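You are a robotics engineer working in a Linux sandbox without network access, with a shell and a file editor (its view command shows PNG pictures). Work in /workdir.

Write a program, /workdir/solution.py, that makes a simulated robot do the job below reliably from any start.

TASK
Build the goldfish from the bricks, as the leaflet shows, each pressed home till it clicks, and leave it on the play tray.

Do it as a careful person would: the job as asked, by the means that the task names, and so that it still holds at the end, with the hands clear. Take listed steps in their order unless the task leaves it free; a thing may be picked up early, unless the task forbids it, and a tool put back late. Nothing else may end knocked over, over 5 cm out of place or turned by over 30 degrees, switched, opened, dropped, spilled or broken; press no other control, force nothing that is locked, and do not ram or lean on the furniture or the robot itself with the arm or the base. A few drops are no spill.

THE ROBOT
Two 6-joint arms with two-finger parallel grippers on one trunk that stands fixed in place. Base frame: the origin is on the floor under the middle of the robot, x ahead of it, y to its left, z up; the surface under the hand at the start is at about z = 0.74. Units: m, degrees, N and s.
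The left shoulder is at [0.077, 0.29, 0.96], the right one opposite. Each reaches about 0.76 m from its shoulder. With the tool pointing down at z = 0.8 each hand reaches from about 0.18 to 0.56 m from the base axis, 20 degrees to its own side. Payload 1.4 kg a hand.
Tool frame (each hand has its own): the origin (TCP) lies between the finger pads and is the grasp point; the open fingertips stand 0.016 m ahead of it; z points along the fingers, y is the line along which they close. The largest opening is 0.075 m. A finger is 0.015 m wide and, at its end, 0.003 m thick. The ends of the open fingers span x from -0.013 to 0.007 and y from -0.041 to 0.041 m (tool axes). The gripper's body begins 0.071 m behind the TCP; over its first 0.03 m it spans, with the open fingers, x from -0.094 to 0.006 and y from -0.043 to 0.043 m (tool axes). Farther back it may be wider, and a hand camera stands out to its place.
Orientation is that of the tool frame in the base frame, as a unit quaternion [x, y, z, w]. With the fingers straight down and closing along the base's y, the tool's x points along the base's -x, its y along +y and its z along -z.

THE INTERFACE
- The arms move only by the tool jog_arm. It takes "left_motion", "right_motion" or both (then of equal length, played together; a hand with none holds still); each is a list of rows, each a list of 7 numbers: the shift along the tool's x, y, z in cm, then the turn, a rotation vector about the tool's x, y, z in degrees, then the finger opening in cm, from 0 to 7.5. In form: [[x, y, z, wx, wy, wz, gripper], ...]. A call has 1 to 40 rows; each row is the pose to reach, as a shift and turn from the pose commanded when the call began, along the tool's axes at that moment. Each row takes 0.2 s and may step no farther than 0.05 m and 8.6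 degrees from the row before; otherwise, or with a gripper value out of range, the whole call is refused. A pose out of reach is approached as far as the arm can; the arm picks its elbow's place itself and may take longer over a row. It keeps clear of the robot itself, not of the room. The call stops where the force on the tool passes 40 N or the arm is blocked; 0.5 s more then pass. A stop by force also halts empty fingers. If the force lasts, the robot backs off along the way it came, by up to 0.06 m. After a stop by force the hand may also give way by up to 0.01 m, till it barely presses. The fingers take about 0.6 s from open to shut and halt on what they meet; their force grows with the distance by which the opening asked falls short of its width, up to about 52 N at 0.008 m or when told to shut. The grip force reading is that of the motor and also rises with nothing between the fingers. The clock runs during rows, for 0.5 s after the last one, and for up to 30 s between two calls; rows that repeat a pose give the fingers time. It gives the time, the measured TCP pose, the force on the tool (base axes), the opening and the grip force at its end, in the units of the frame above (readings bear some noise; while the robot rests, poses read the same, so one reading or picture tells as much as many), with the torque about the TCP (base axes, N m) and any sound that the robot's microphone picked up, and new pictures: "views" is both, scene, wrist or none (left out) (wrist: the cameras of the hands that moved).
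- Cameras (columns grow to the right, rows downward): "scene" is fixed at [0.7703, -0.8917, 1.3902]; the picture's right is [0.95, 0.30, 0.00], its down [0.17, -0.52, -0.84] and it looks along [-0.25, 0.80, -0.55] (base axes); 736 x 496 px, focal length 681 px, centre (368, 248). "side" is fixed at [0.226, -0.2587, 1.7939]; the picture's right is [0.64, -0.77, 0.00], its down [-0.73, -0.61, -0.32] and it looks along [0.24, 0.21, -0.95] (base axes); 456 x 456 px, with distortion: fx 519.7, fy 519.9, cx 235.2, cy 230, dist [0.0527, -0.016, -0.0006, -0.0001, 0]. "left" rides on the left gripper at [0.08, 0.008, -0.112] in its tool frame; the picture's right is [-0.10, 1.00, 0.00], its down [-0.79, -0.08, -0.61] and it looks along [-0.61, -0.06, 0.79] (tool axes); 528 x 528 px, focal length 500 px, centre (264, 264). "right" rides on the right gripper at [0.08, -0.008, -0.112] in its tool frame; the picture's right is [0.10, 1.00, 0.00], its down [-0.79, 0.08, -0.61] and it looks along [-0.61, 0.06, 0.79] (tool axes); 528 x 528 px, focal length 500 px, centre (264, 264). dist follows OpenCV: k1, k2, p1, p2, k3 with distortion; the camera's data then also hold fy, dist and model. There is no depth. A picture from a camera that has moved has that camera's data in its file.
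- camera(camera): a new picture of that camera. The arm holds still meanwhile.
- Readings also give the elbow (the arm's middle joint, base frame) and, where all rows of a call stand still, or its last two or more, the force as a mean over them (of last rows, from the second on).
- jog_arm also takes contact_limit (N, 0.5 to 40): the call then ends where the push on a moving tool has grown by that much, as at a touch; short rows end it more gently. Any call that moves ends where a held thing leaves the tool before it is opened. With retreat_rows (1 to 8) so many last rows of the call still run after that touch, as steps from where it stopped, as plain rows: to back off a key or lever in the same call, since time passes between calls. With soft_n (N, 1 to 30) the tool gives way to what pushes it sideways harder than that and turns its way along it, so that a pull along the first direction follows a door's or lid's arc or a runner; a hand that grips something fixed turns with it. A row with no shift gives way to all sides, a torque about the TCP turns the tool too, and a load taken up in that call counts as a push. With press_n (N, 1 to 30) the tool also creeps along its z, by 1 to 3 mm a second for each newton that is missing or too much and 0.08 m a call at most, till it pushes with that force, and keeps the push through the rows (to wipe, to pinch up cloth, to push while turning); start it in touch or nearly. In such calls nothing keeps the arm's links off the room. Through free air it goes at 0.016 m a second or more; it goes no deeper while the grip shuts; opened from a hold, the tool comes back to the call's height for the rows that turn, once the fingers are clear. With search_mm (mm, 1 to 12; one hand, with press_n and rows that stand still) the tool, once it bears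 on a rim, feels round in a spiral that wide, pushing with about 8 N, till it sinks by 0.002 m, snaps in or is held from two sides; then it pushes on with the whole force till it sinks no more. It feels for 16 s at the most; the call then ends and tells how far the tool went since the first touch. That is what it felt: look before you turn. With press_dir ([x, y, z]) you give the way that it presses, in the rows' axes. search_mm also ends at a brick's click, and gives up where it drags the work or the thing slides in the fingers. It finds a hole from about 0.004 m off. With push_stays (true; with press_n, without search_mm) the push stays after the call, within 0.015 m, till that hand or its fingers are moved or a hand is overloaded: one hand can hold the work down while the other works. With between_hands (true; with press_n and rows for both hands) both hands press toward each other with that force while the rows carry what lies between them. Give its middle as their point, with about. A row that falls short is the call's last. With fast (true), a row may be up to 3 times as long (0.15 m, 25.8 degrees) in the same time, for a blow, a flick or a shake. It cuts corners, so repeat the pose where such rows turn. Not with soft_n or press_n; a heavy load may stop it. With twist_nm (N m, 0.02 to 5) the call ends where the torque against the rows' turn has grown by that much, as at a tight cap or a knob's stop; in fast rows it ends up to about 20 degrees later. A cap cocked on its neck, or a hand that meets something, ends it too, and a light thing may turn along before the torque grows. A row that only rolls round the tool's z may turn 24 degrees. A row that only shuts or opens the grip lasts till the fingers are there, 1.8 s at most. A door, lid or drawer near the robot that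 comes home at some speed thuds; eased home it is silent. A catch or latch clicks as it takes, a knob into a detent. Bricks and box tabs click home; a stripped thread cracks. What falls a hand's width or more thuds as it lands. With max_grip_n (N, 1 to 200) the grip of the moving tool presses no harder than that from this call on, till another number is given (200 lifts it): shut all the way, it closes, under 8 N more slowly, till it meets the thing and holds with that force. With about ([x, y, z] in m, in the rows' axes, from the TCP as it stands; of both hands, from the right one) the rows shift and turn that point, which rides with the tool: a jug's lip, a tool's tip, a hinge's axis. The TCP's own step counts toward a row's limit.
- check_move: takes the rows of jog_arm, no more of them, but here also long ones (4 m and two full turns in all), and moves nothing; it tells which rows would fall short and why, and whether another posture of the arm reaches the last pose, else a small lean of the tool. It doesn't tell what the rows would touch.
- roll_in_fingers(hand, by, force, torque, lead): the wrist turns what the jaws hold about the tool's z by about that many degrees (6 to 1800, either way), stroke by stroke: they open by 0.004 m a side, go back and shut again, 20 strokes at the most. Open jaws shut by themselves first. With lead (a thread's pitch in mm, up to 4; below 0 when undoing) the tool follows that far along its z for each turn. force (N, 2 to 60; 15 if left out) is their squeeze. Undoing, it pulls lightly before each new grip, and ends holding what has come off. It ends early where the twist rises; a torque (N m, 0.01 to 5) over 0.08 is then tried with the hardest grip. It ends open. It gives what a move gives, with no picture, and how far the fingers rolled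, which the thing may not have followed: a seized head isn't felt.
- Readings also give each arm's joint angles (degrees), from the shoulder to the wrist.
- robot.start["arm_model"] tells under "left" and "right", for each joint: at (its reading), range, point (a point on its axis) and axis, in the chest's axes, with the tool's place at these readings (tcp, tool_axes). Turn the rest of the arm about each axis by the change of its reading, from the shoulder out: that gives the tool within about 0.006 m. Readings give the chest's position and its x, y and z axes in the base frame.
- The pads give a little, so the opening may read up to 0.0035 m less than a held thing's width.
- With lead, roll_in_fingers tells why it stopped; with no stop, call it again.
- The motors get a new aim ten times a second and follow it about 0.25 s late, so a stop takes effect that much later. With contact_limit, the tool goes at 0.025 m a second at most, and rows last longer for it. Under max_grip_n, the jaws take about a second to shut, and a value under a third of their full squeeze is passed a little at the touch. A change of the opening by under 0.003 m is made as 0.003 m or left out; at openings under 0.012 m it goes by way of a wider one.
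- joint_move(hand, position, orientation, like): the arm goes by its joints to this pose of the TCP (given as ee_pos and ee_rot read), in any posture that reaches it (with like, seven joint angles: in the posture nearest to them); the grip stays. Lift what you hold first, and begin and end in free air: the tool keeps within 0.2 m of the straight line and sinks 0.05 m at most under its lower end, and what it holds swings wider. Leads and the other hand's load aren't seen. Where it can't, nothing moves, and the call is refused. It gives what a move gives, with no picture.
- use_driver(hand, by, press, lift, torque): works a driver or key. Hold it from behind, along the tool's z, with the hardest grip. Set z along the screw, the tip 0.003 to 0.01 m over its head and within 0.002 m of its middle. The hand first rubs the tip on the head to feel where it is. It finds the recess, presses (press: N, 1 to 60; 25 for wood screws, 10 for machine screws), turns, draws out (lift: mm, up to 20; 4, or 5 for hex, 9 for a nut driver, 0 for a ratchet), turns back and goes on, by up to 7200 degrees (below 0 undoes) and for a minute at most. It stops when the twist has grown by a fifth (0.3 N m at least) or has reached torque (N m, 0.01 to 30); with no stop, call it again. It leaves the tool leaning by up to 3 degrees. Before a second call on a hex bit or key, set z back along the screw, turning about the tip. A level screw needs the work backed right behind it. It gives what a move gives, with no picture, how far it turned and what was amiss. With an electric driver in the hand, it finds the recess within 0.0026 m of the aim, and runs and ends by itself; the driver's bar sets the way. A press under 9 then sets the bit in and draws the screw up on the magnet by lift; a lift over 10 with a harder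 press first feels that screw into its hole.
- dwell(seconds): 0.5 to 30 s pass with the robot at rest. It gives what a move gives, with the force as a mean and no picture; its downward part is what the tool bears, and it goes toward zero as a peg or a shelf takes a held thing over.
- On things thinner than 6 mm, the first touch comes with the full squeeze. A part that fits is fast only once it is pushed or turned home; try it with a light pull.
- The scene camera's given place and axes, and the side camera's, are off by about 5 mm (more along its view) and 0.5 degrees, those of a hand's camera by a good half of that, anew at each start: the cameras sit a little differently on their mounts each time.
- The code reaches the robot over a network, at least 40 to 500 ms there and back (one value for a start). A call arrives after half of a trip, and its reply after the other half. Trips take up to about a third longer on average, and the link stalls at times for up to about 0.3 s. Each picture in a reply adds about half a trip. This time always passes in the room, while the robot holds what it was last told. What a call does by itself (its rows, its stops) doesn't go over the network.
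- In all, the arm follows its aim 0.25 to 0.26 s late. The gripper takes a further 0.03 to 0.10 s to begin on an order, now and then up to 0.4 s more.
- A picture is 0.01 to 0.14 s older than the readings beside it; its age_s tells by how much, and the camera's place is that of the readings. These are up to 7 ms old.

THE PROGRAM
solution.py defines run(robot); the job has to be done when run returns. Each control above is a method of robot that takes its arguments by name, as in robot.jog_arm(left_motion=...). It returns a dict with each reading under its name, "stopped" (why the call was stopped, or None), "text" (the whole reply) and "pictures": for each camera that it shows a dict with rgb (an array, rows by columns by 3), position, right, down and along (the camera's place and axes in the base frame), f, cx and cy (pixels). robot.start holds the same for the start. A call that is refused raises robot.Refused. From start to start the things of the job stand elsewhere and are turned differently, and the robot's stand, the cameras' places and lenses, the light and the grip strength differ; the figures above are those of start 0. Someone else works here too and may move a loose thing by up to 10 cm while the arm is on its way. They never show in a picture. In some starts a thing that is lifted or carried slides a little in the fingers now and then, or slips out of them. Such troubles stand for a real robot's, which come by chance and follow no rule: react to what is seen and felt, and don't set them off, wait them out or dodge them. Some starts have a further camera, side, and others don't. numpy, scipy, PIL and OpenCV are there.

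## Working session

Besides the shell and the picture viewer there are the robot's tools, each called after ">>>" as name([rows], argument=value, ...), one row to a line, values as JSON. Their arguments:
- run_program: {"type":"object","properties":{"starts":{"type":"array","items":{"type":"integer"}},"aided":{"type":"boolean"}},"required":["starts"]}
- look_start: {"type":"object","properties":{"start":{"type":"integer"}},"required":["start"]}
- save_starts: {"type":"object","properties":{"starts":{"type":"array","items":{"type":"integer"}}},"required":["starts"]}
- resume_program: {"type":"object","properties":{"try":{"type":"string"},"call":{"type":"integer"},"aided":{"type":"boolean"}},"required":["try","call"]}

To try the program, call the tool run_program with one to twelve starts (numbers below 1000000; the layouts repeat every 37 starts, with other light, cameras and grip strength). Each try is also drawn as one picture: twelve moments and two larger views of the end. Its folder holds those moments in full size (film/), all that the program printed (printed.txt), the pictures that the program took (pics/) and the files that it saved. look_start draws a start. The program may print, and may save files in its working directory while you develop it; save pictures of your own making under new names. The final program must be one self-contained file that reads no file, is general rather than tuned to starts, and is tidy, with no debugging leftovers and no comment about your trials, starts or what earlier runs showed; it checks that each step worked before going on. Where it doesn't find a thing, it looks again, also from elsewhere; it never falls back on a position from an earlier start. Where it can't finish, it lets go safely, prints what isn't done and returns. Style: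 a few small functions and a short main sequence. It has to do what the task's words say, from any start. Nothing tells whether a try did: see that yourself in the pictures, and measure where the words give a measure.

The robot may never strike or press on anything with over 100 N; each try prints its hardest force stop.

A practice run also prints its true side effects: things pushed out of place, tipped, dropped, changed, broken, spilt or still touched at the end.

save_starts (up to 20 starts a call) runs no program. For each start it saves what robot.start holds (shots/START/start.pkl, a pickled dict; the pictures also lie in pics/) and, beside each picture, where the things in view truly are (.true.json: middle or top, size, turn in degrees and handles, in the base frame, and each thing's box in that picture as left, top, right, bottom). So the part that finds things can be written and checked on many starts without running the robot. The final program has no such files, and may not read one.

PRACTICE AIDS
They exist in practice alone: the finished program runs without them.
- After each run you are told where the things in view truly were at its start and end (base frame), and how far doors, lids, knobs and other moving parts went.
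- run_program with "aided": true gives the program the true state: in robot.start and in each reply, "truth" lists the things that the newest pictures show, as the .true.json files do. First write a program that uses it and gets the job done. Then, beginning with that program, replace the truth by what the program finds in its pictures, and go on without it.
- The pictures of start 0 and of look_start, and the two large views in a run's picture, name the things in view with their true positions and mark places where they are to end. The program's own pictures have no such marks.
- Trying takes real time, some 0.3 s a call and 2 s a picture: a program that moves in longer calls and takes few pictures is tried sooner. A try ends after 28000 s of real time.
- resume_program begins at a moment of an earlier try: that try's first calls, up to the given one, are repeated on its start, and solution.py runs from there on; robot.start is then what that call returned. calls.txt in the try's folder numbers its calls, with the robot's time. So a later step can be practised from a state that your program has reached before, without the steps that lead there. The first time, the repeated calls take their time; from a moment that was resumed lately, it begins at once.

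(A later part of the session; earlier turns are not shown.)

```bash
cd /workdir && cat src/e_scene.py src/f_job.py src/g_handle.py
```

```text
# ---------------------------------------------------------------- what is where

EASEL_LEAN = np.tan(np.radians(27))


class Scene:
    """The arms, the tray, the base plate with what is built on it, and the loose bricks."""

    def __init__(self, arms, tray, base):
        self.arms, self.tray, self.base = arms, tray, base
        self.built, self.loose, self.merit = alone(BASE), [], 0.6

    def merge(self, seen, wanted):
        """Keeps, of the known and the newly seen bricks, the surest ones that the wanted shapes allow."""
        bricks, self.loose = sorted(self.loose + seen, key=lambda brick: -brick.score), []
        for brick in bricks:
            middle = apply(brick.pose, brick.shape.middle)
            twins = [norm((known.pose - brick.pose)[:3, 3]) for known in self.loose if known.shape is brick.shape]
            if len(twins) < wanted.count(brick.shape) and min(twins, default=1) > 0.025 \
                    and self.within_reach(middle) and clear_of(self.things(), middle[None], 0.002):
                self.loose.append(brick)

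    def within_reach(self, point):
        along, beyond, height = apply(inv(self.tray), point)
        half_length, half_width = TRAY_HALF
        return abs(along) < half_length + 0.12 and -half_width - 0.15 < beyond < half_width + 0.01 and height > -0.008

    def things(self, without=None, model=True):
        return [(brick.shape, brick.pose) for brick in self.loose if brick is not without] \
            + [(shape, self.base @ place) for shape, place in self.built if model]

    def clear(self, points, without=None, model=True, grow=0.0):
        """Whether the points keep off the table, the bricks and the leaflet that leans behind the tray."""
        _, beyond, height = apply(inv(self.tray), points).T
        return height.min() > -0.006 and (beyond - height * EASEL_LEAN).max() < TRAY_HALF[1] + 0.012 \
            and clear_of(self.things(without, model), points, grow)

    def room_for(self, grip, pose, without=None, model=True):
        return self.clear(apply(pose @ grip.pose, hand_points(grip.width, grip.wide, 0.002)), without, model)

    def unhidden(self, points, cameras):
        """By camera position and point, whether the line of sight misses what is built."""
        seen = np.ones((len(cameras), len(points)), bool)
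        for shape, place in self.built[1:]:
            spots, eyes = (apply(inv(self.base @ place), positions) for positions in (points, cameras))
            for number in np.flatnonzero(norm(spots, axis=1) < 0.14):
                seen[:, number] &= ~shape.hides(eyes, spots[number], 0.004)
        return seen

    def on_tray(self, points, margin):
        return (np.abs(apply(inv(self.tray), points)[:, :2]) < TRAY_HALF - margin).all()

    def free_places(self, brick, yaws):
        """Poses on the tray where the brick could lie, turned any way, and a cost for those that are cramped."""
        radius, things = norm(brick.shape.extent[:2]), self.things(brick)
        ends = TRAY_HALF - radius - 0.022
        spots = apply(self.tray, np.mgrid[-1:1:25j, -1:1:9j, 0:1].reshape(3, -1).T * (*ends, 0))
        disc = np.vstack([circle(0, 0, 0.003, share * radius + 0.008, 16)[:, :3] for share in (0, 0.5, 1)])
        spots = [spot for spot in spots if clear_of(things, spot + disc, 0.003)]
        poses = np.reshape([flat(*spot[:2], TRAY_TOP, yaw) for spot in spots for yaw in yaws], (-1, 4, 4))
        return poses, np.repeat([not clear_of(things, spot + disc, 0.013) for spot in spots], len(yaws))

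    def plate_places(self, needed):
        """Poses to which the base plate can slide straight over the tray, with the model off the needed points."""
        rim = BASE.edges[BASE.edges[:, 2] == 0][::4, :3] + 0.003 * UP
        loose = self.things(model=False)
        for along, across, yaw in product(np.arange(-9, 10) * 0.02, np.arange(-12, 13) * 0.012, range(-30, 31, 10)):
            shift = self.tray[:3, :2] @ (along, across)
            way = [flat(*self.base[:3, 3] + share * shift, yaw_of(self.base) + share * yaw)
                   for share in (1, 0.75, 0.5, 0.25)[:3 + (norm(shift) > 0.12)]]
            if self.on_tray(apply(way[0], BASE.corners), 0.018) \
                    and clear_of(self.built, apply(inv(way[0]), needed), 0.012) \
                    and clear_of(loose, np.vstack([apply(pose, rim) for pose in way]), 0.016):
                yield way[0]


# ---------------------------------------------------------------- moving about and looking around

SURE = 0.42


class Job:
    """The robot's two arms, of which one works at a time, and what they know of the table."""

    def __init__(self, robot):
        self.robot, self.arms = robot, [Arm(robot, hand) for hand in HANDS]
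        self.steps = [Step(*part, LEAFLET[:number]) for number, part in enumerate(LEAFLET)]
        self.scene, self.arm, self.chance = None, self.arms[0], np.random.default_rng(0)
        self.ready, self.excused, self.spot = False, 0, np.zeros(3)

    def done(self):
        return self.steps[:len(self.scene.built) - 1 if self.scene else 0]

    def left_to_do(self):
        return self.steps[len(self.done()):]

    def wanted(self):
        return [step.shape for step in self.left_to_do()]

    def unclicked(self):
        """How many of the bricks that are built in weren't heard to click, or have popped loose since."""
        return len(self.done()) - sum(arm.clicks for arm in self.arms)

    def awaits_click(self):
        return self.unclicked() > self.excused

    def next_step(self):
        """The leaflet leaves the order of the eyes free, so the one that is easier to fit last goes last."""
        number, earlier = len(self.done()), self.scene.built[1:]
        if self.wanted()[:2] == [EYE, EYE]:
            pairs = [(Step(*a, earlier), Step(*b, earlier + [a])) for a, b in permutations(LEAFLET[number:number + 2])]
            self.steps[number:number + 2] = min(pairs, key=lambda pair: min(
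                seat_costs(arm, pair[1], self.scene.base).min() for arm in self.arms))
        return self.steps[number]

    def use(self, arm):
        """Changes to this arm. A stop of the other one may have shifted its commanded pose meanwhile."""
        if arm is not self.arm:
            travel(self.scene, self.arm, resting(self.arm.hand), look=False)
            self.arm, arm.adrift = arm, True
        return arm

    def overview(self):
        return View(self.robot.camera(camera='scene')['pictures']['scene'])


def resting(hand, aside=50):
    bearing = aside if hand == 'left' else -aside
    return frame(pointing(bearing, 0), ROOT[hand] + turn('z', bearing) @ (0.23, 0, 0))


def travel(scene, arm, goal, opening=None, look=True):
    """Takes the hand up, across and down to the goal, no higher than what stands in the way demands."""
    if arm.adrift:
        arm.reset()
    start, points = arm.tool(), hand_points(0.0, WIDEST, 0.0)
    if arm.load:
        points = np.vstack([points, apply(arm.load.pose, arm.load.shape.edges[::3, :3])])
    for level in np.arange(min(start[2, 3], goal[2, 3]), 1.0, 0.012).tolist() + [1.0]:
        way = [arm.joints_for(raised(pose, max(level - pose[2, 3], 0))) for pose in (start, goal)]
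        if all(scene.clear(apply(arm.tool(joints), points), grow=0.011) for joints in between(arm.hand, *way, 0.014)):
            break
    path = [joints for joints, pose in zip(way, (start, goal)) if level > pose[2, 3] + 0.002]
    arm.glide(path + [arm.joints_for(goal)], opening, look)
    short = untwist(inv(forward(arm.hand, arm.command)) @ arm.reading())
    if norm(short[:3]) > 0.025 or norm(short[3:]) > 0.1:
        arm.adrift = True
        raise Trouble(f"the {arm.hand} arm didn't get where it was sent")


@cache
def lookouts(hand):
    """Tool poses well above the bricks from which the hand's camera sees the table."""
    grid = product(range(-60, 61, 12), (0.16, 0.22, 0.28, 0.34, 0.4, 0.46), (-0.065, -0.015), range(-60, 61, 30),
                   (-15, 0, 15, 30))
    poses = np.array([frame(pointing(bearing + aside, tilt), ROOT[hand] + turn('z', bearing) @ (out, 0, height))
                      for bearing, out, height, aside, tilt in grid])
    return poses[(leeway(hand, poses) > 0.8) & (inverse(hand, poses)[:, 1] > -10)]


def overlook(job, points, weights, arms):
    """The view from a lookout, seldom the same, that shows much of the weighted points; also how well it shows each."""
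    options = []
    for arm in arms:
        poses = lookouts(arm.hand)
        blank, into = View(job.robot.start['pictures'][arm.hand]), inv(poses @ arm.mount)
        blank.cover_hand(arm.mount, arm.width() if arm.load else WIDEST)
        local = points @ into[:, :3, :3].transpose(0, 2, 1) + into[:, None, :3, 3]
        window = cv2.distanceTransform(blank.free, cv2.DIST_L2, 3)
        margin = sample(window, blank.pixels(local)) * local[..., 2] / blank.focal
        shown = np.interp(margin, [0.006, 0.028], [0, 1]) * np.interp(norm(local, axis=2), [0.34, 0.56], [1, 0])
        shown *= job.scene.unhidden(points, (poses @ CAMERA)[:, :3])
        worth = shown @ weights * job.chance.uniform(0.85, 1, len(poses)) * (1 if arm is job.arm else 0.7)
        best = next(number for number in np.argsort(-worth)
                    if job.scene.clear(apply(raised(poses[number], -0.03), hand_points(0.0, WIDEST, 0.0))))
        options.append((worth[best], arm, poses[best], shown[best]))
    _, arm, pose, shown = max(options, key=lambda option: option[0])
    travel(job.scene, job.use(arm), pose, None if arm.load else WIDEST)
    return arm.view(), shown


def locate_model(job, arm):
    """Finds the base plate with this arm's camera, helped by the fixed one, and levels the arm on it."""
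    scene = job.scene
    for _ in range(5):
        studs = apply(scene.base, np.insert(BASE.studs, 2, PLATE, 1))
        view, _ = overlook(job, studs, np.ones(len(studs)), [arm])
        pose, merit = find_model(view, scene.tray, scene.built, scene.base, arm.carried())
        if merit > SURE and lean_of(pose) < 10:
            unmoved = not job.ready and abs(yaw_of(inv(scene.base) @ pose)) < 7
            scene.base = arm.level(pose, yaw_of(scene.base) if unmoved else None)
            return scene.base
        view = job.overview()
        pose, merit = find_model(view, scene.tray, scene.built, scene.base)
        scene.base = view.grounded(pose) if merit > 0.25 else scene.base
    raise Trouble("the base plate isn't to be seen")


def missing(job, least):
    """The shapes of which too few loose bricks are known with at least this score."""
    sure = [brick.shape for brick in job.scene.loose if brick.score > least]
    return [shape for shape in dict.fromkeys(job.wanted()) if sure.count(shape) < job.wanted().count(shape)]


def note_bricks(job, view):
    """Adds the loose bricks that a picture shows upright on the table to what is known."""
    scene, masks = job.scene, colour_masks(view, job.scene.tray)
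    for shape, place in scene.built[1:]:
        masks[shape.colour] &= 1 - silhouette(view, apply(scene.base @ place, shape.edges[:, :3]), 10)
    seen = [Brick(brick.shape, on_table(brick.pose), brick.score) for colour, mask in masks.items()
            for brick in detect(view, mask, [shape for shape in dict.fromkeys(job.wanted()) if shape.colour == colour])]
    plate = [(BASE, scene.base)]
    scene.merge([brick for brick in seen if clear_of(plate, brick.pose[None, :3, 3], 0.004)], job.wanted())


def note_stray(job, view, shape):
    """Looks in a picture for a brick that may have fallen over or onto something."""
    scene, masks = job.scene, colour_masks(view, job.scene.tray)
    base, merit = fit_model(view, masks, scene.built, scene.base)
    things = [(other, (base if merit > SURE else scene.base) @ place) for other, place in scene.built] \
        + [(brick.shape, fit(view, alone(brick.shape), brick.pose, HELD, reach=20)[0])
           for brick in scene.loose if brick.score > 0.7 or brick.shape is not shape]
    scene.merge(list(detect_stray(view, masks[shape.colour], shape, things)), job.wanted())


def survey(job, near=(), stray=None):
    """Looks over the tray and around it, first near the given points, until all bricks or the stray one are found."""
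    grid = np.mgrid[-0.42:0.42:29j, -0.27:0.12:14j, 0:1].reshape(3, -1).T
    points, weights = apply(job.scene.tray, grid), np.where((np.abs(grid[:, :2]) < TRAY_HALF).all(1), 1, 0.04)
    if near:
        weights = np.sqrt(weights) * sum(np.exp(-norm((points - spot)[:, :2], axis=1) / 0.05) for spot in near)
    for count in range(14):
        view, shown = overlook(job, points, weights, job.arms)
        weights *= 1 - 0.85 * shown
        note_bricks(job, view)
        if stray in missing(job, 0.7):
            note_stray(job, view, stray)
        if not any(stray in (shape, None) for shape in missing(job, 0.7 - 0.012 * count)):
            return


def find_work(job):
    """The tray and the base plate as the fixed camera shows them; if it doesn't, the arms turn out of its way."""
    view = View(job.robot.start['pictures']['scene'])
    for aside, least in ((50, 1), (100, 1), (25, 0.9), (75, 0.8), (50, 0.7)):
        tray, clear = find_tray(view)
        base, merit = find_model(view, tray, alone(BASE), tray)
        if min(clear / 0.48, merit / 0.28) > least:
            return tray, view.grounded(base)
        for arm in job.arms:
            arm.glide([arm.joints_for(resting(arm.hand, aside))])
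        view = job.overview()
    raise Trouble("the tray with the base plate isn't to be seen")


def prepare(job):
    """Finds the cameras' places on the hands, the tray and the base plate, and makes both arms agree on that."""
    for arm in job.arms:
        first = calibrate(View(job.robot.start['pictures'][arm.hand]), Arm(job.robot, arm.hand).reading(), WIDEST)
        arm.reset()
        arm.glide([arm.joints_for(resting(arm.hand))], WIDEST, look=True)
        second = calibrate(View(arm.reply['pictures'][arm.hand]), arm.reading(), arm.width())
        arm.mount = max(first, second, key=merit_of)[0]
    scene = job.scene = Scene(job.arms, *find_work(job))
    fixed, left, right = [scene.base[:3, 3]] + [locate_model(job, arm)[:3, 3] for arm in job.arms]
    apart, shift = ((gap if norm(gap) < 0.04 else 0 * gap) for gap in (right - left, left - fixed))
    job.arms[0].offset += apart / 2
    job.arms[1].offset -= apart / 2
    scene.base, scene.tray = frame(pos=-apart / 2) @ scene.base, frame(pos=shift + apart / 2) @ scene.tray
    job.ready = True


# ---------------------------------------------------------------- taking and putting down

def see_brick(scene, view, brick, pose, wide):
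    """Where a loose brick lies that is expected near a pose, in plain view or partly behind other things."""
    shape, masks, things = brick.shape, colour_masks(view, scene.tray), scene.things(brick)
    around = [(other, frame(pos=(pose - brick.pose)[:3, 3]) @ place) for other, place in things]
    doubt, reach = (LOOSE, 90) if brick.astray() else (LYING, 55)
    for others in ([], around):
        if wide:
            seen, merit = fit_brick(view, shape, pose, doubt, others, reach=reach, yaws=range(-8, 9, 4), depths=DEPTHS)
        else:
            seen, merit = fit(view, alone(shape), pose, doubt, others, reach=20)
        least = 0.36 if likeness(view, masks, alone(shape), seen, others) > 0 else 1 if others else SURE
        if merit > least and clear_of(things, apply(seen, shape.middle[None])):
            return seen
    if not wide and hidden_share(around, shape, pose, view.pose[None, :3, 3]) > 0.4:
        return pose
    raise Trouble(f"the {shape.name} isn't where it was")


def see_load(arm, view, others=()):
    """Measures how the held brick sits in the fingers; it may have slid or turned there."""
    load, parts = arm.load, alone(arm.load.shape)
    pose, merit = fit(view, parts, arm.tool() @ load.pose, HELD, others, reach=12)
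    if merit < 0.85 * load.score:
        guesses = [arm.tool() @ frame(turn('y', angle)) @ load.pose for angle in range(-24, 25, 8)]
        hits = [(pose, merit)] + [fit(view, parts, guess, LOOSE, others, 35, depths=DEPTHS) for guess in guesses]
        pose, merit = fit_brick(view, load.shape, max(hits, key=merit_of)[0], HELD, others)
    if merit < 0.3 or arm.width() < 0.004:
        raise Trouble(f"the {load.shape.name} isn't seen in the fingers")
    load.pose, load.score = inv(arm.tool()) @ pose, merit
    return pose


def follow_load(arm, view, others):
    """Like `see_load`; but the distance from the camera, which is hard to see, changes only as far as a slide shows."""
    load, pose = arm.load, arm.tool() @ arm.load.pose
    sight = frame(view.pose[:3, :3], apply(pose, load.shape.height * UP))
    seen, merit = fit(view, [(load.shape, inv(sight) @ pose)], sight, ACROSS_SIGHT, others, reach=8)
    if merit < 0.88 * load.score or norm((seen - sight)[:3, 3]) > 0.0005:
        seen, ray = see_load(arm, view, others) @ inv(pose) @ sight, unit((sight - view.pose)[:3, 3])
        moved = (seen - sight)[:3, 3]
        limit = 2 * norm(np.cross(moved, ray))
        seen[:3, 3] += ray * (np.clip(moved @ ray, -limit, limit) - moved @ ray)
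    load.pose, load.score = inv(arm.tool()) @ seen @ inv(sight) @ pose, max(load.score * 0.97, (merit + load.score) / 2)
    return arm.tool() @ load.pose


def see_model(scene, view, others=(), guesses=()):
    """Where the base plate is: near one of the guesses, near its last pose, or anywhere else in the picture."""
    pose, merit, masks = None, 0.0, colour_masks(view, scene.tray)
    for guess in [*guesses, scene.base]:
        pose, merit = max((pose, merit), fit_model(view, masks, scene.built, guess, others), key=merit_of)
        if merit > 0.9 * scene.merit:
            break
    else:
        found, better = find_model(view, scene.tray, scene.built, [*guesses, scene.base][0], others)
        pose, merit = (found, better) if better > 1.1 * merit else (pose, merit)
    if merit < SURE and (merit < 0.34 or likeness(view, masks, scene.built, pose, others, fuss=5) <= 0):
        raise Trouble("the base plate isn't where it was")
    scene.merit = merit
    return pose


def straddle(scene, arm, grip, pose, see, good=lambda tool: True):
    """Brings the open fingers round a thing, again if they don't stand well; returns its pose."""
    travel(scene, arm, raised(pose @ grip.approach, 0.04), grip.wide)
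    pose, bias = see(arm.view(), pose, True), np.zeros(3)
    for attempt in range(6):
        goal = frame(pos=bias) @ squared(pose) @ grip.approach
        arm.move(*[raised(arm.tool(), 0.025)] * (attempt > 0), raised(goal, 0.022), goal, look=True)
        pose = see(arm.view(), pose, False)
        miss = (pose @ grip.approach - arm.tool())[:3, 3]
        slack = 0.0015 + 0.0004 * attempt
        if norm(miss[:2]) < 2 * slack and -slack < miss[2] < 0.004 and (good(inv(pose) @ arm.tool()) or attempt > 3):
            return pose
        bias = np.clip(bias + 0.6 * miss, -0.004, 0.004)
    raise Trouble("the fingers didn't get round the brick")


def feel_for_stud(arm):
    """Centres an eye between the fingers, raises them till they can close over its body, and rests them on that."""
    start = arm.tool()
    for rise in (0.008, 0.014):
        if arm.grip(0.013) < 0.0138:
            break
        arm.grip(0.022)
        arm.move(raised(start, rise))
    out, _, up = arm.axes() @ (start - arm.tool())[:3, 3]
    arm.opening = 0.013
    arm.bear(apply(arm.tool(), FINGERTIP * UP), (out, up - 0.002), (0, -1.5))


def take(job, brick, route, good=lambda tool: True):
    """Picks a loose brick up. `good` tells whether a tool pose, in the brick's axes, will do."""
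    scene, (arm, grip, source) = job.scene, route
    grip.wear(grips(brick.shape))
    try:
        brick.pose = straddle(scene, job.use(arm), grip, source,
                              lambda view, pose, wide: see_brick(scene, view, brick, pose, wide), good)
    finally:
        scene.loose.remove(brick)
    if grip.by_stud:
        feel_for_stud(arm)
    if not -0.004 < arm.grip(0) - grip.width < 0.002:
        raise Trouble(f"the {brick.shape.name} wasn't gripped squarely")
    load = arm.load = Brick(brick.shape, inv(grip.pose) if grip.by_stud else inv(arm.tool()) @ brick.pose, 0.55)
    arm.glide([arm.joints_for(raised(arm.tool(), 0.03))], look=True)
    see_load(arm, arm.view())
    if grip.by_stud:
        ray = (load.pose - arm.mount)[:3, 3]
        load.pose[:3, 3] -= ray * ((grip.pose @ load.pose)[2, 3] + 0.0004) / (grip.pose[2, :3] @ ray)
    return arm


def let_go(scene, arm):
    """Opens the fingers as far as there is room and lifts the hand clear."""
    width, tool = arm.width(), arm.tool()
    near = [(shape, pose) for shape, pose in scene.things() if shape is not BASE]
    room = [gap for gap in (0.014, 0.009)
            if clear_of(near, apply(tool, hand_points(width + 0.005, width + gap, 0.0)))]
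    arm.load = None
    arm.grip(width + max(room + [0.005]))
    arm.move(raised(arm.tool(), 0.035), look=True)


def put_down(scene, arm, pose):
    """Sets the held brick down on the tray at this pose."""
    travel(scene, arm, raised(pose @ inv(arm.load.pose), 0.03))
    with suppress(Trouble):
        see_load(arm, arm.view())
    arm.move(raised(pose @ inv(arm.load.pose), -0.004))
    brick = Brick(*arm.carried()[0])
    let_go(scene, arm)
    leant = lean_of(brick.pose) > 5
    brick.pose = on_table(see_brick(scene, arm.view(), brick, on_table(brick.pose) if leant else brick.pose, leant))
    scene.loose.append(brick)
    return brick


def reach_model(job, arm, grip):
    """Brings the fingers to a place on the base plate or on what is built."""
    scene = job.scene
    scene.base = straddle(scene, job.use(arm), grip, scene.base,
                          lambda view, pose, _: see_model(scene, view, guesses=[pose]))


def shift_plate(job, needed=np.empty((0, 3))):
    """Slides the base plate over the tray, off the needed points or to where the arms can work on it much better."""
    scene, work = job.scene, workload(job.scene, job.left_to_do())
    turns = 2 if len(scene.built) == 1 else 1
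    scene.base = min(spins(BASE, scene.base)[:turns], key=work)
    now = np.inf if len(needed) else work(scene.base)
    places = sorted(((min(map(work, spins(BASE, pose)[:turns])) + 60 * norm((pose - scene.base)[:2, 3]), pose)
                     for pose in scene.plate_places(needed)), key=lambda place: place[0])
    for cost, target in places[:30]:
        route = cost < now - 4 - len(job.done()) / 2 and plate_route(scene, target)
        if route:
            break
    else:
        return
    arm, grip = route
    grip.wear(plate_grips(len(job.done())))
    reach_model(job, arm, grip)
    arm.grip(0)
    held = inv(arm.tool()) @ scene.base
    way = [flat(*(scene.base + share * (target - scene.base))[:3, 3],
                yaw_of(scene.base) + share * wrap(yaw_of(target) - yaw_of(scene.base))) for share in (0, 0.5, 1)]
    arm.move(*[raised(pose, 0.004) @ inv(held) for pose in way], raised(target, -0.003) @ inv(held))
    scene.base = arm.tool() @ held
    arm.grip(grip.wide)
    arm.move(raised(arm.tool(), 0.045), look=True)
    scene.base = min(spins(BASE, see_model(scene, arm.view()))[:turns], key=work)


def make_room(job, brick):
    """Moves away what keeps the hand from a brick; returns a route for picking that up, or None."""
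    scene, route = job.scene, rescue_route(Scene(job.arms, job.scene.tray, np.eye(4)), brick)
    if not route:
        return None
    needed = apply(brick.pose @ route[1].pose, hand_points(route[1].width, route[1].wide, 0.002))
    for other in list(scene.loose):
        route = other is not brick and not clear_of([(other.shape, other.pose)], needed) and rescue_route(scene, other)
        if route:
            arm = take(job, other, route)
            put_down(scene, arm, parking_place(scene, arm))
    if not clear_of(scene.built, apply(inv(scene.base), needed)):
        shift_plate(job, needed)
    return rescue_route(scene, brick)
```

```bash
cd /workdir && cat dev/show.py; ls runs/049_start792/pics | grep png | tr '\n' ' ' | cut -c1-9000
```

```text
"""show.py run:call[:k] ... draws the refitted model and the load"""
from common import *
import solution as S
from solution import *
t=[]; Rs={}
args=[a for a in sys.argv[1:] if ':' in a]; plain='-p' in sys.argv; crop='-c' in sys.argv
for arg in args:
    run,calls=arg.split(':'); R=Rs.get(run) or Rs.setdefault(run,load_run(run))
    for i in map(int,calls.split(',')):
        try: v,sc,a=replay(R,i)
        except IndexError:
            c=list(R[0][i][2]['pictures'])[0]; v=View(R[2](i,c)); v.rgb=cv2.resize(v.rgb,(528,400)) if c=='scene' else v.rgb; sc=None
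        items=[]
        if not plain and sc:
            p,me=fit_model(v,colour_masks(v,sc.tray),sc.built,sc.base,a.carried()); p,me=max((p,me*1.1),find_model(v,sc.tray,sc.built,sc.base,a.carried()),key=merit_of)
            items=[(sc.built,p,(255,255,0),a.carried())]*(me>0)+[(alone(s),q,(0,255,0)) for s,q in a.carried()]
        im=draw(v,items,(132,90,396,290) if crop else (0,0,528,400),2 if crop else 1,1.4)
        t.append(cv2.putText(im,f'{run[-3:]}:{i}',(4,16),0,.5,(255,255,255),1))
sheet(t,3 if len(t)>4 or len(t)==3 else 2)
000_left.png 000_right.png 000_scene.png 000_side.png 002_left.png 005_right.png 006_left.png 011_right.png 013_right.png 014_right.png 016_right.png 018_right.png 022_left.png 024_left.png 025_left.png 027_left.png 032_right.png 034_right.png 035_right.png 038_right.png 039_right.png 041_right.png 042_right.png 043_right.png 045_right.png 046_right.png 047_right.png 049_right.png 052_right.png 057_left.png 058_left.png 060_left.png 062_left.png 063_left.png 067_left.png 068_left.png 070_left.png 072_left.png 073_left.png 074_left.png 076_left.png 077_left.png 078_left.png 079_left.png 080_left.png 082_left.png 083_left.png 086_left.png 090_right.png 091_right.png 094_right.png 095_right.png 096_right.png 097_right.png 098_right.png 100_right.png 101_right.png 102_right.png 103_right.png 106_right.png 110_left.png 112_left.png 113_left.png 115_left.png 116_left.png 117_left.png 119_left.png 120_left.png 121_left.png 122_left.png 123_left.png 124_left.png 125_left.png 127_left.png 128_left.png 129_left.png 130_left.png 131_left.png 132_left.png 133_left.png 134_left.png 136_left.png 137_left.png 138_left.png 141_left.png 142_left.png 143_left.png 145_left.png 147_left.png 148_left.png 149_left.png 150_left.png 151_left.png 152_left.png 154_left.png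 155_left.png 156_left.png 157_left.png 158_left.png 159_left.png 162_left.png 166_right.png 167_right.png 168_right.png 171_right.png 172_right.png 173_right.png 174_right.png 175_right.png 176_right.png 177_right.png 178_right.png 180_right.png 181_right.png 182_right.png 183_right.png 184_right.png 187_right.png 188_right.png 190_right.png 192_right.png 193_right.png 194_right.png 195_right.png 196_right.png 197_right.png 198_right.png 200_right.png 201_right.png 202_right.png 205_right.png 208_left.png 210_left.png 211_left.png 213_left.png 214_left.png 217_left.png 218_left.png 219_left.png 220_left.png 222_left.png 224_left.png 225_left.png 228_left.png 229_left.png 233_left.png 234_left.png 235_left.png 236_left.png 237_left.png 239_left.png 240_left.png 241_left.png 242_left.png 244_left.png 245_left.png 246_left.png 247_left.png 250_left.png 251_left.png 252_left.png 253_left.png 255_left.png 256_left.png 261_left.png 263_left.png 265_left.png 266_left.png 267_left.png 268_left.png 270_left.png 271_left.png 272_left.png 273_left.png 274_left.png 277_right.png 279_right.png 280_right.png 283_left.png 284_left.png 285_left.png 286_left.png 288_left.png 289_left.png 290_left.png 291_left.png 292_left.png 293_left.png 294_left.png 297_left.png 299_left.png 300_left.png 301_left.png 302_left.png 303_left.png 304_left.png 305_left.png 306_left.png 307_left.png 309_left.png 310_left.png 311_left.png 312_left.png 315_right.png 316_right.png 317_right.png 321_left.png 322_left.png 323_left.png 325_left.png 326_left.png 329_left.png 332_left.png 334_left.png 335_left.png 336_left.png 337_left.png 338_left.png 339_left.png 340_left.png 341_left.png 342_left.png 346_right.png 347_right.png 348_right.png 351_left.png 353_left.png 355_left.png 356_left.png 358_left.png 359_left.png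 360_left.png 361_left.png 362_left.png 363_left.png 364_left.png 365_left.png 366_left.png 367_left.png 368_left.png 370_left.png 371_left.png 372_left.png 373_left.png 375_left.png 376_left.png 379_left.png 381_left.png 383_left.png 384_left.png 385_left.png 387_left.png 388_left.png 389_left.png 390_left.png 391_left.png 392_left.png 393_left.png 394_left.png 396_left.png 398_left.png 399_left.png 401_left.png 402_left.png 403_left.png 404_left.png 405_left.png 406_left.png 407_left.png 408_left.png 409_left.png 410_left.png 411_left.png 413_left.png 414_left.png 415_left.png 416_left.png 417_left.png 418_left.png 420_left.png 421_left.png 424_left.png 426_left.png 428_left.png 429_left.png 430_left.png 432_left.png 433_left.png 434_left.png 435_left.png 436_left.png 437_left.png 438_left.png 441_left.png 443_left.png 444_left.png 445_left.png 446_left.png 447_left.png 449_left.png 450_left.png 451_left.png 452_left.png 453_left.png 454_left.png 455_left.png 456_left.png 457_left.png 459_left.png 460_left.png 463_left.png 466_left.png 468_left.png 469_left.png 470_left.png 471_left.png 472_left.png 473_left.png 474_left.png 475_left.png 476_left.png 478_left.png 480_left.png 481_left.png 482_left.png 484_left.png 485_left.png 486_left.png 487_left.png 488_left.png 489_left.png 491_left.png 492_left.png 495_left.png 497_left.png 499_left.png 500_left.png 501_left.png 503_left.png 504_left.png 505_left.png 506_left.png 507_left.png 508_left.png 509_left.png 510_left.png 511_left.png 512_left.png 513_left.png 514_left.png 516_left.png 518_left.png 519_left.png 520_left.png 522_left.png 523_left.png 524_left.png 525_left.png 526_left.png 527_left.png 528_left.png 529_left.png 530_left.png 531_left.png 532_left.png 533_left.png 534_left.png 535_left.png 536_left.png 538_left.png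 539_left.png 543_left.png 545_left.png 547_left.png 548_left.png 549_left.png 550_left.png 551_left.png 552_left.png 553_left.png 554_left.png 555_left.png 556_left.png 557_left.png 558_left.png 559_left.png 560_left.png 561_left.png 563_left.png 565_left.png 567_left.png 568_left.png 569_left.png 570_left.png 571_left.png 572_left.png 573_left.png 574_left.png 575_left.png 576_left.png 577_left.png 578_left.png 579_left.png 580_left.png 581_left.png 583_left.png 584_left.png 588_left.png 590_left.png 592_left.png 593_left.png 594_left.png 595_left.png 596_left.png 597_left.png 598_left.png 599_left.png 600_left.png 601_left.png 602_left.png 603_left.png 604_left.png 605_left.png 608_right.png 612_left.png 614_left.png 616_left.png 617_left.png 618_left.png 619_left.png 620_left.png 621_left.png 622_left.png 623_left.png 624_left.png 625_left.png 626_left.png 627_left.png 628_left.png 629_left.png 630_left.png 631_left.png 632_left.png 633_left.png 634_left.png 637_left.png 638_left.png 641_left.png 643_left.png 645_left.png 646_left.png 647_left.png 648_left.png 649_left.png 650_left.png 651_left.png 652_left.png 653_left.png 654_left.png 655_left.png 656_left.png 657_left.png 658_left.png 659_left.png 660_left.png 662_left.png 664_left.png 666_left.png 667_left.png 668_left.png 669_left.png 670_left.png 671_left.png 672_left.png 673_left.png 674_left.png 675_left.png 676_left.png 677_left.png 678_left.png 679_left.png 680_left.png 681_left.png 682_left.png 683_left.png 684_left.png 686_left.png 687_left.png 690_left.png 692_left.png 694_left.png 696_left.png 697_left.png 698_left.png 699_left.png 700_left.png 701_left.png 702_left.png 703_left.png 704_left.png 705_left.png 706_left.png 707_left.png 
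```

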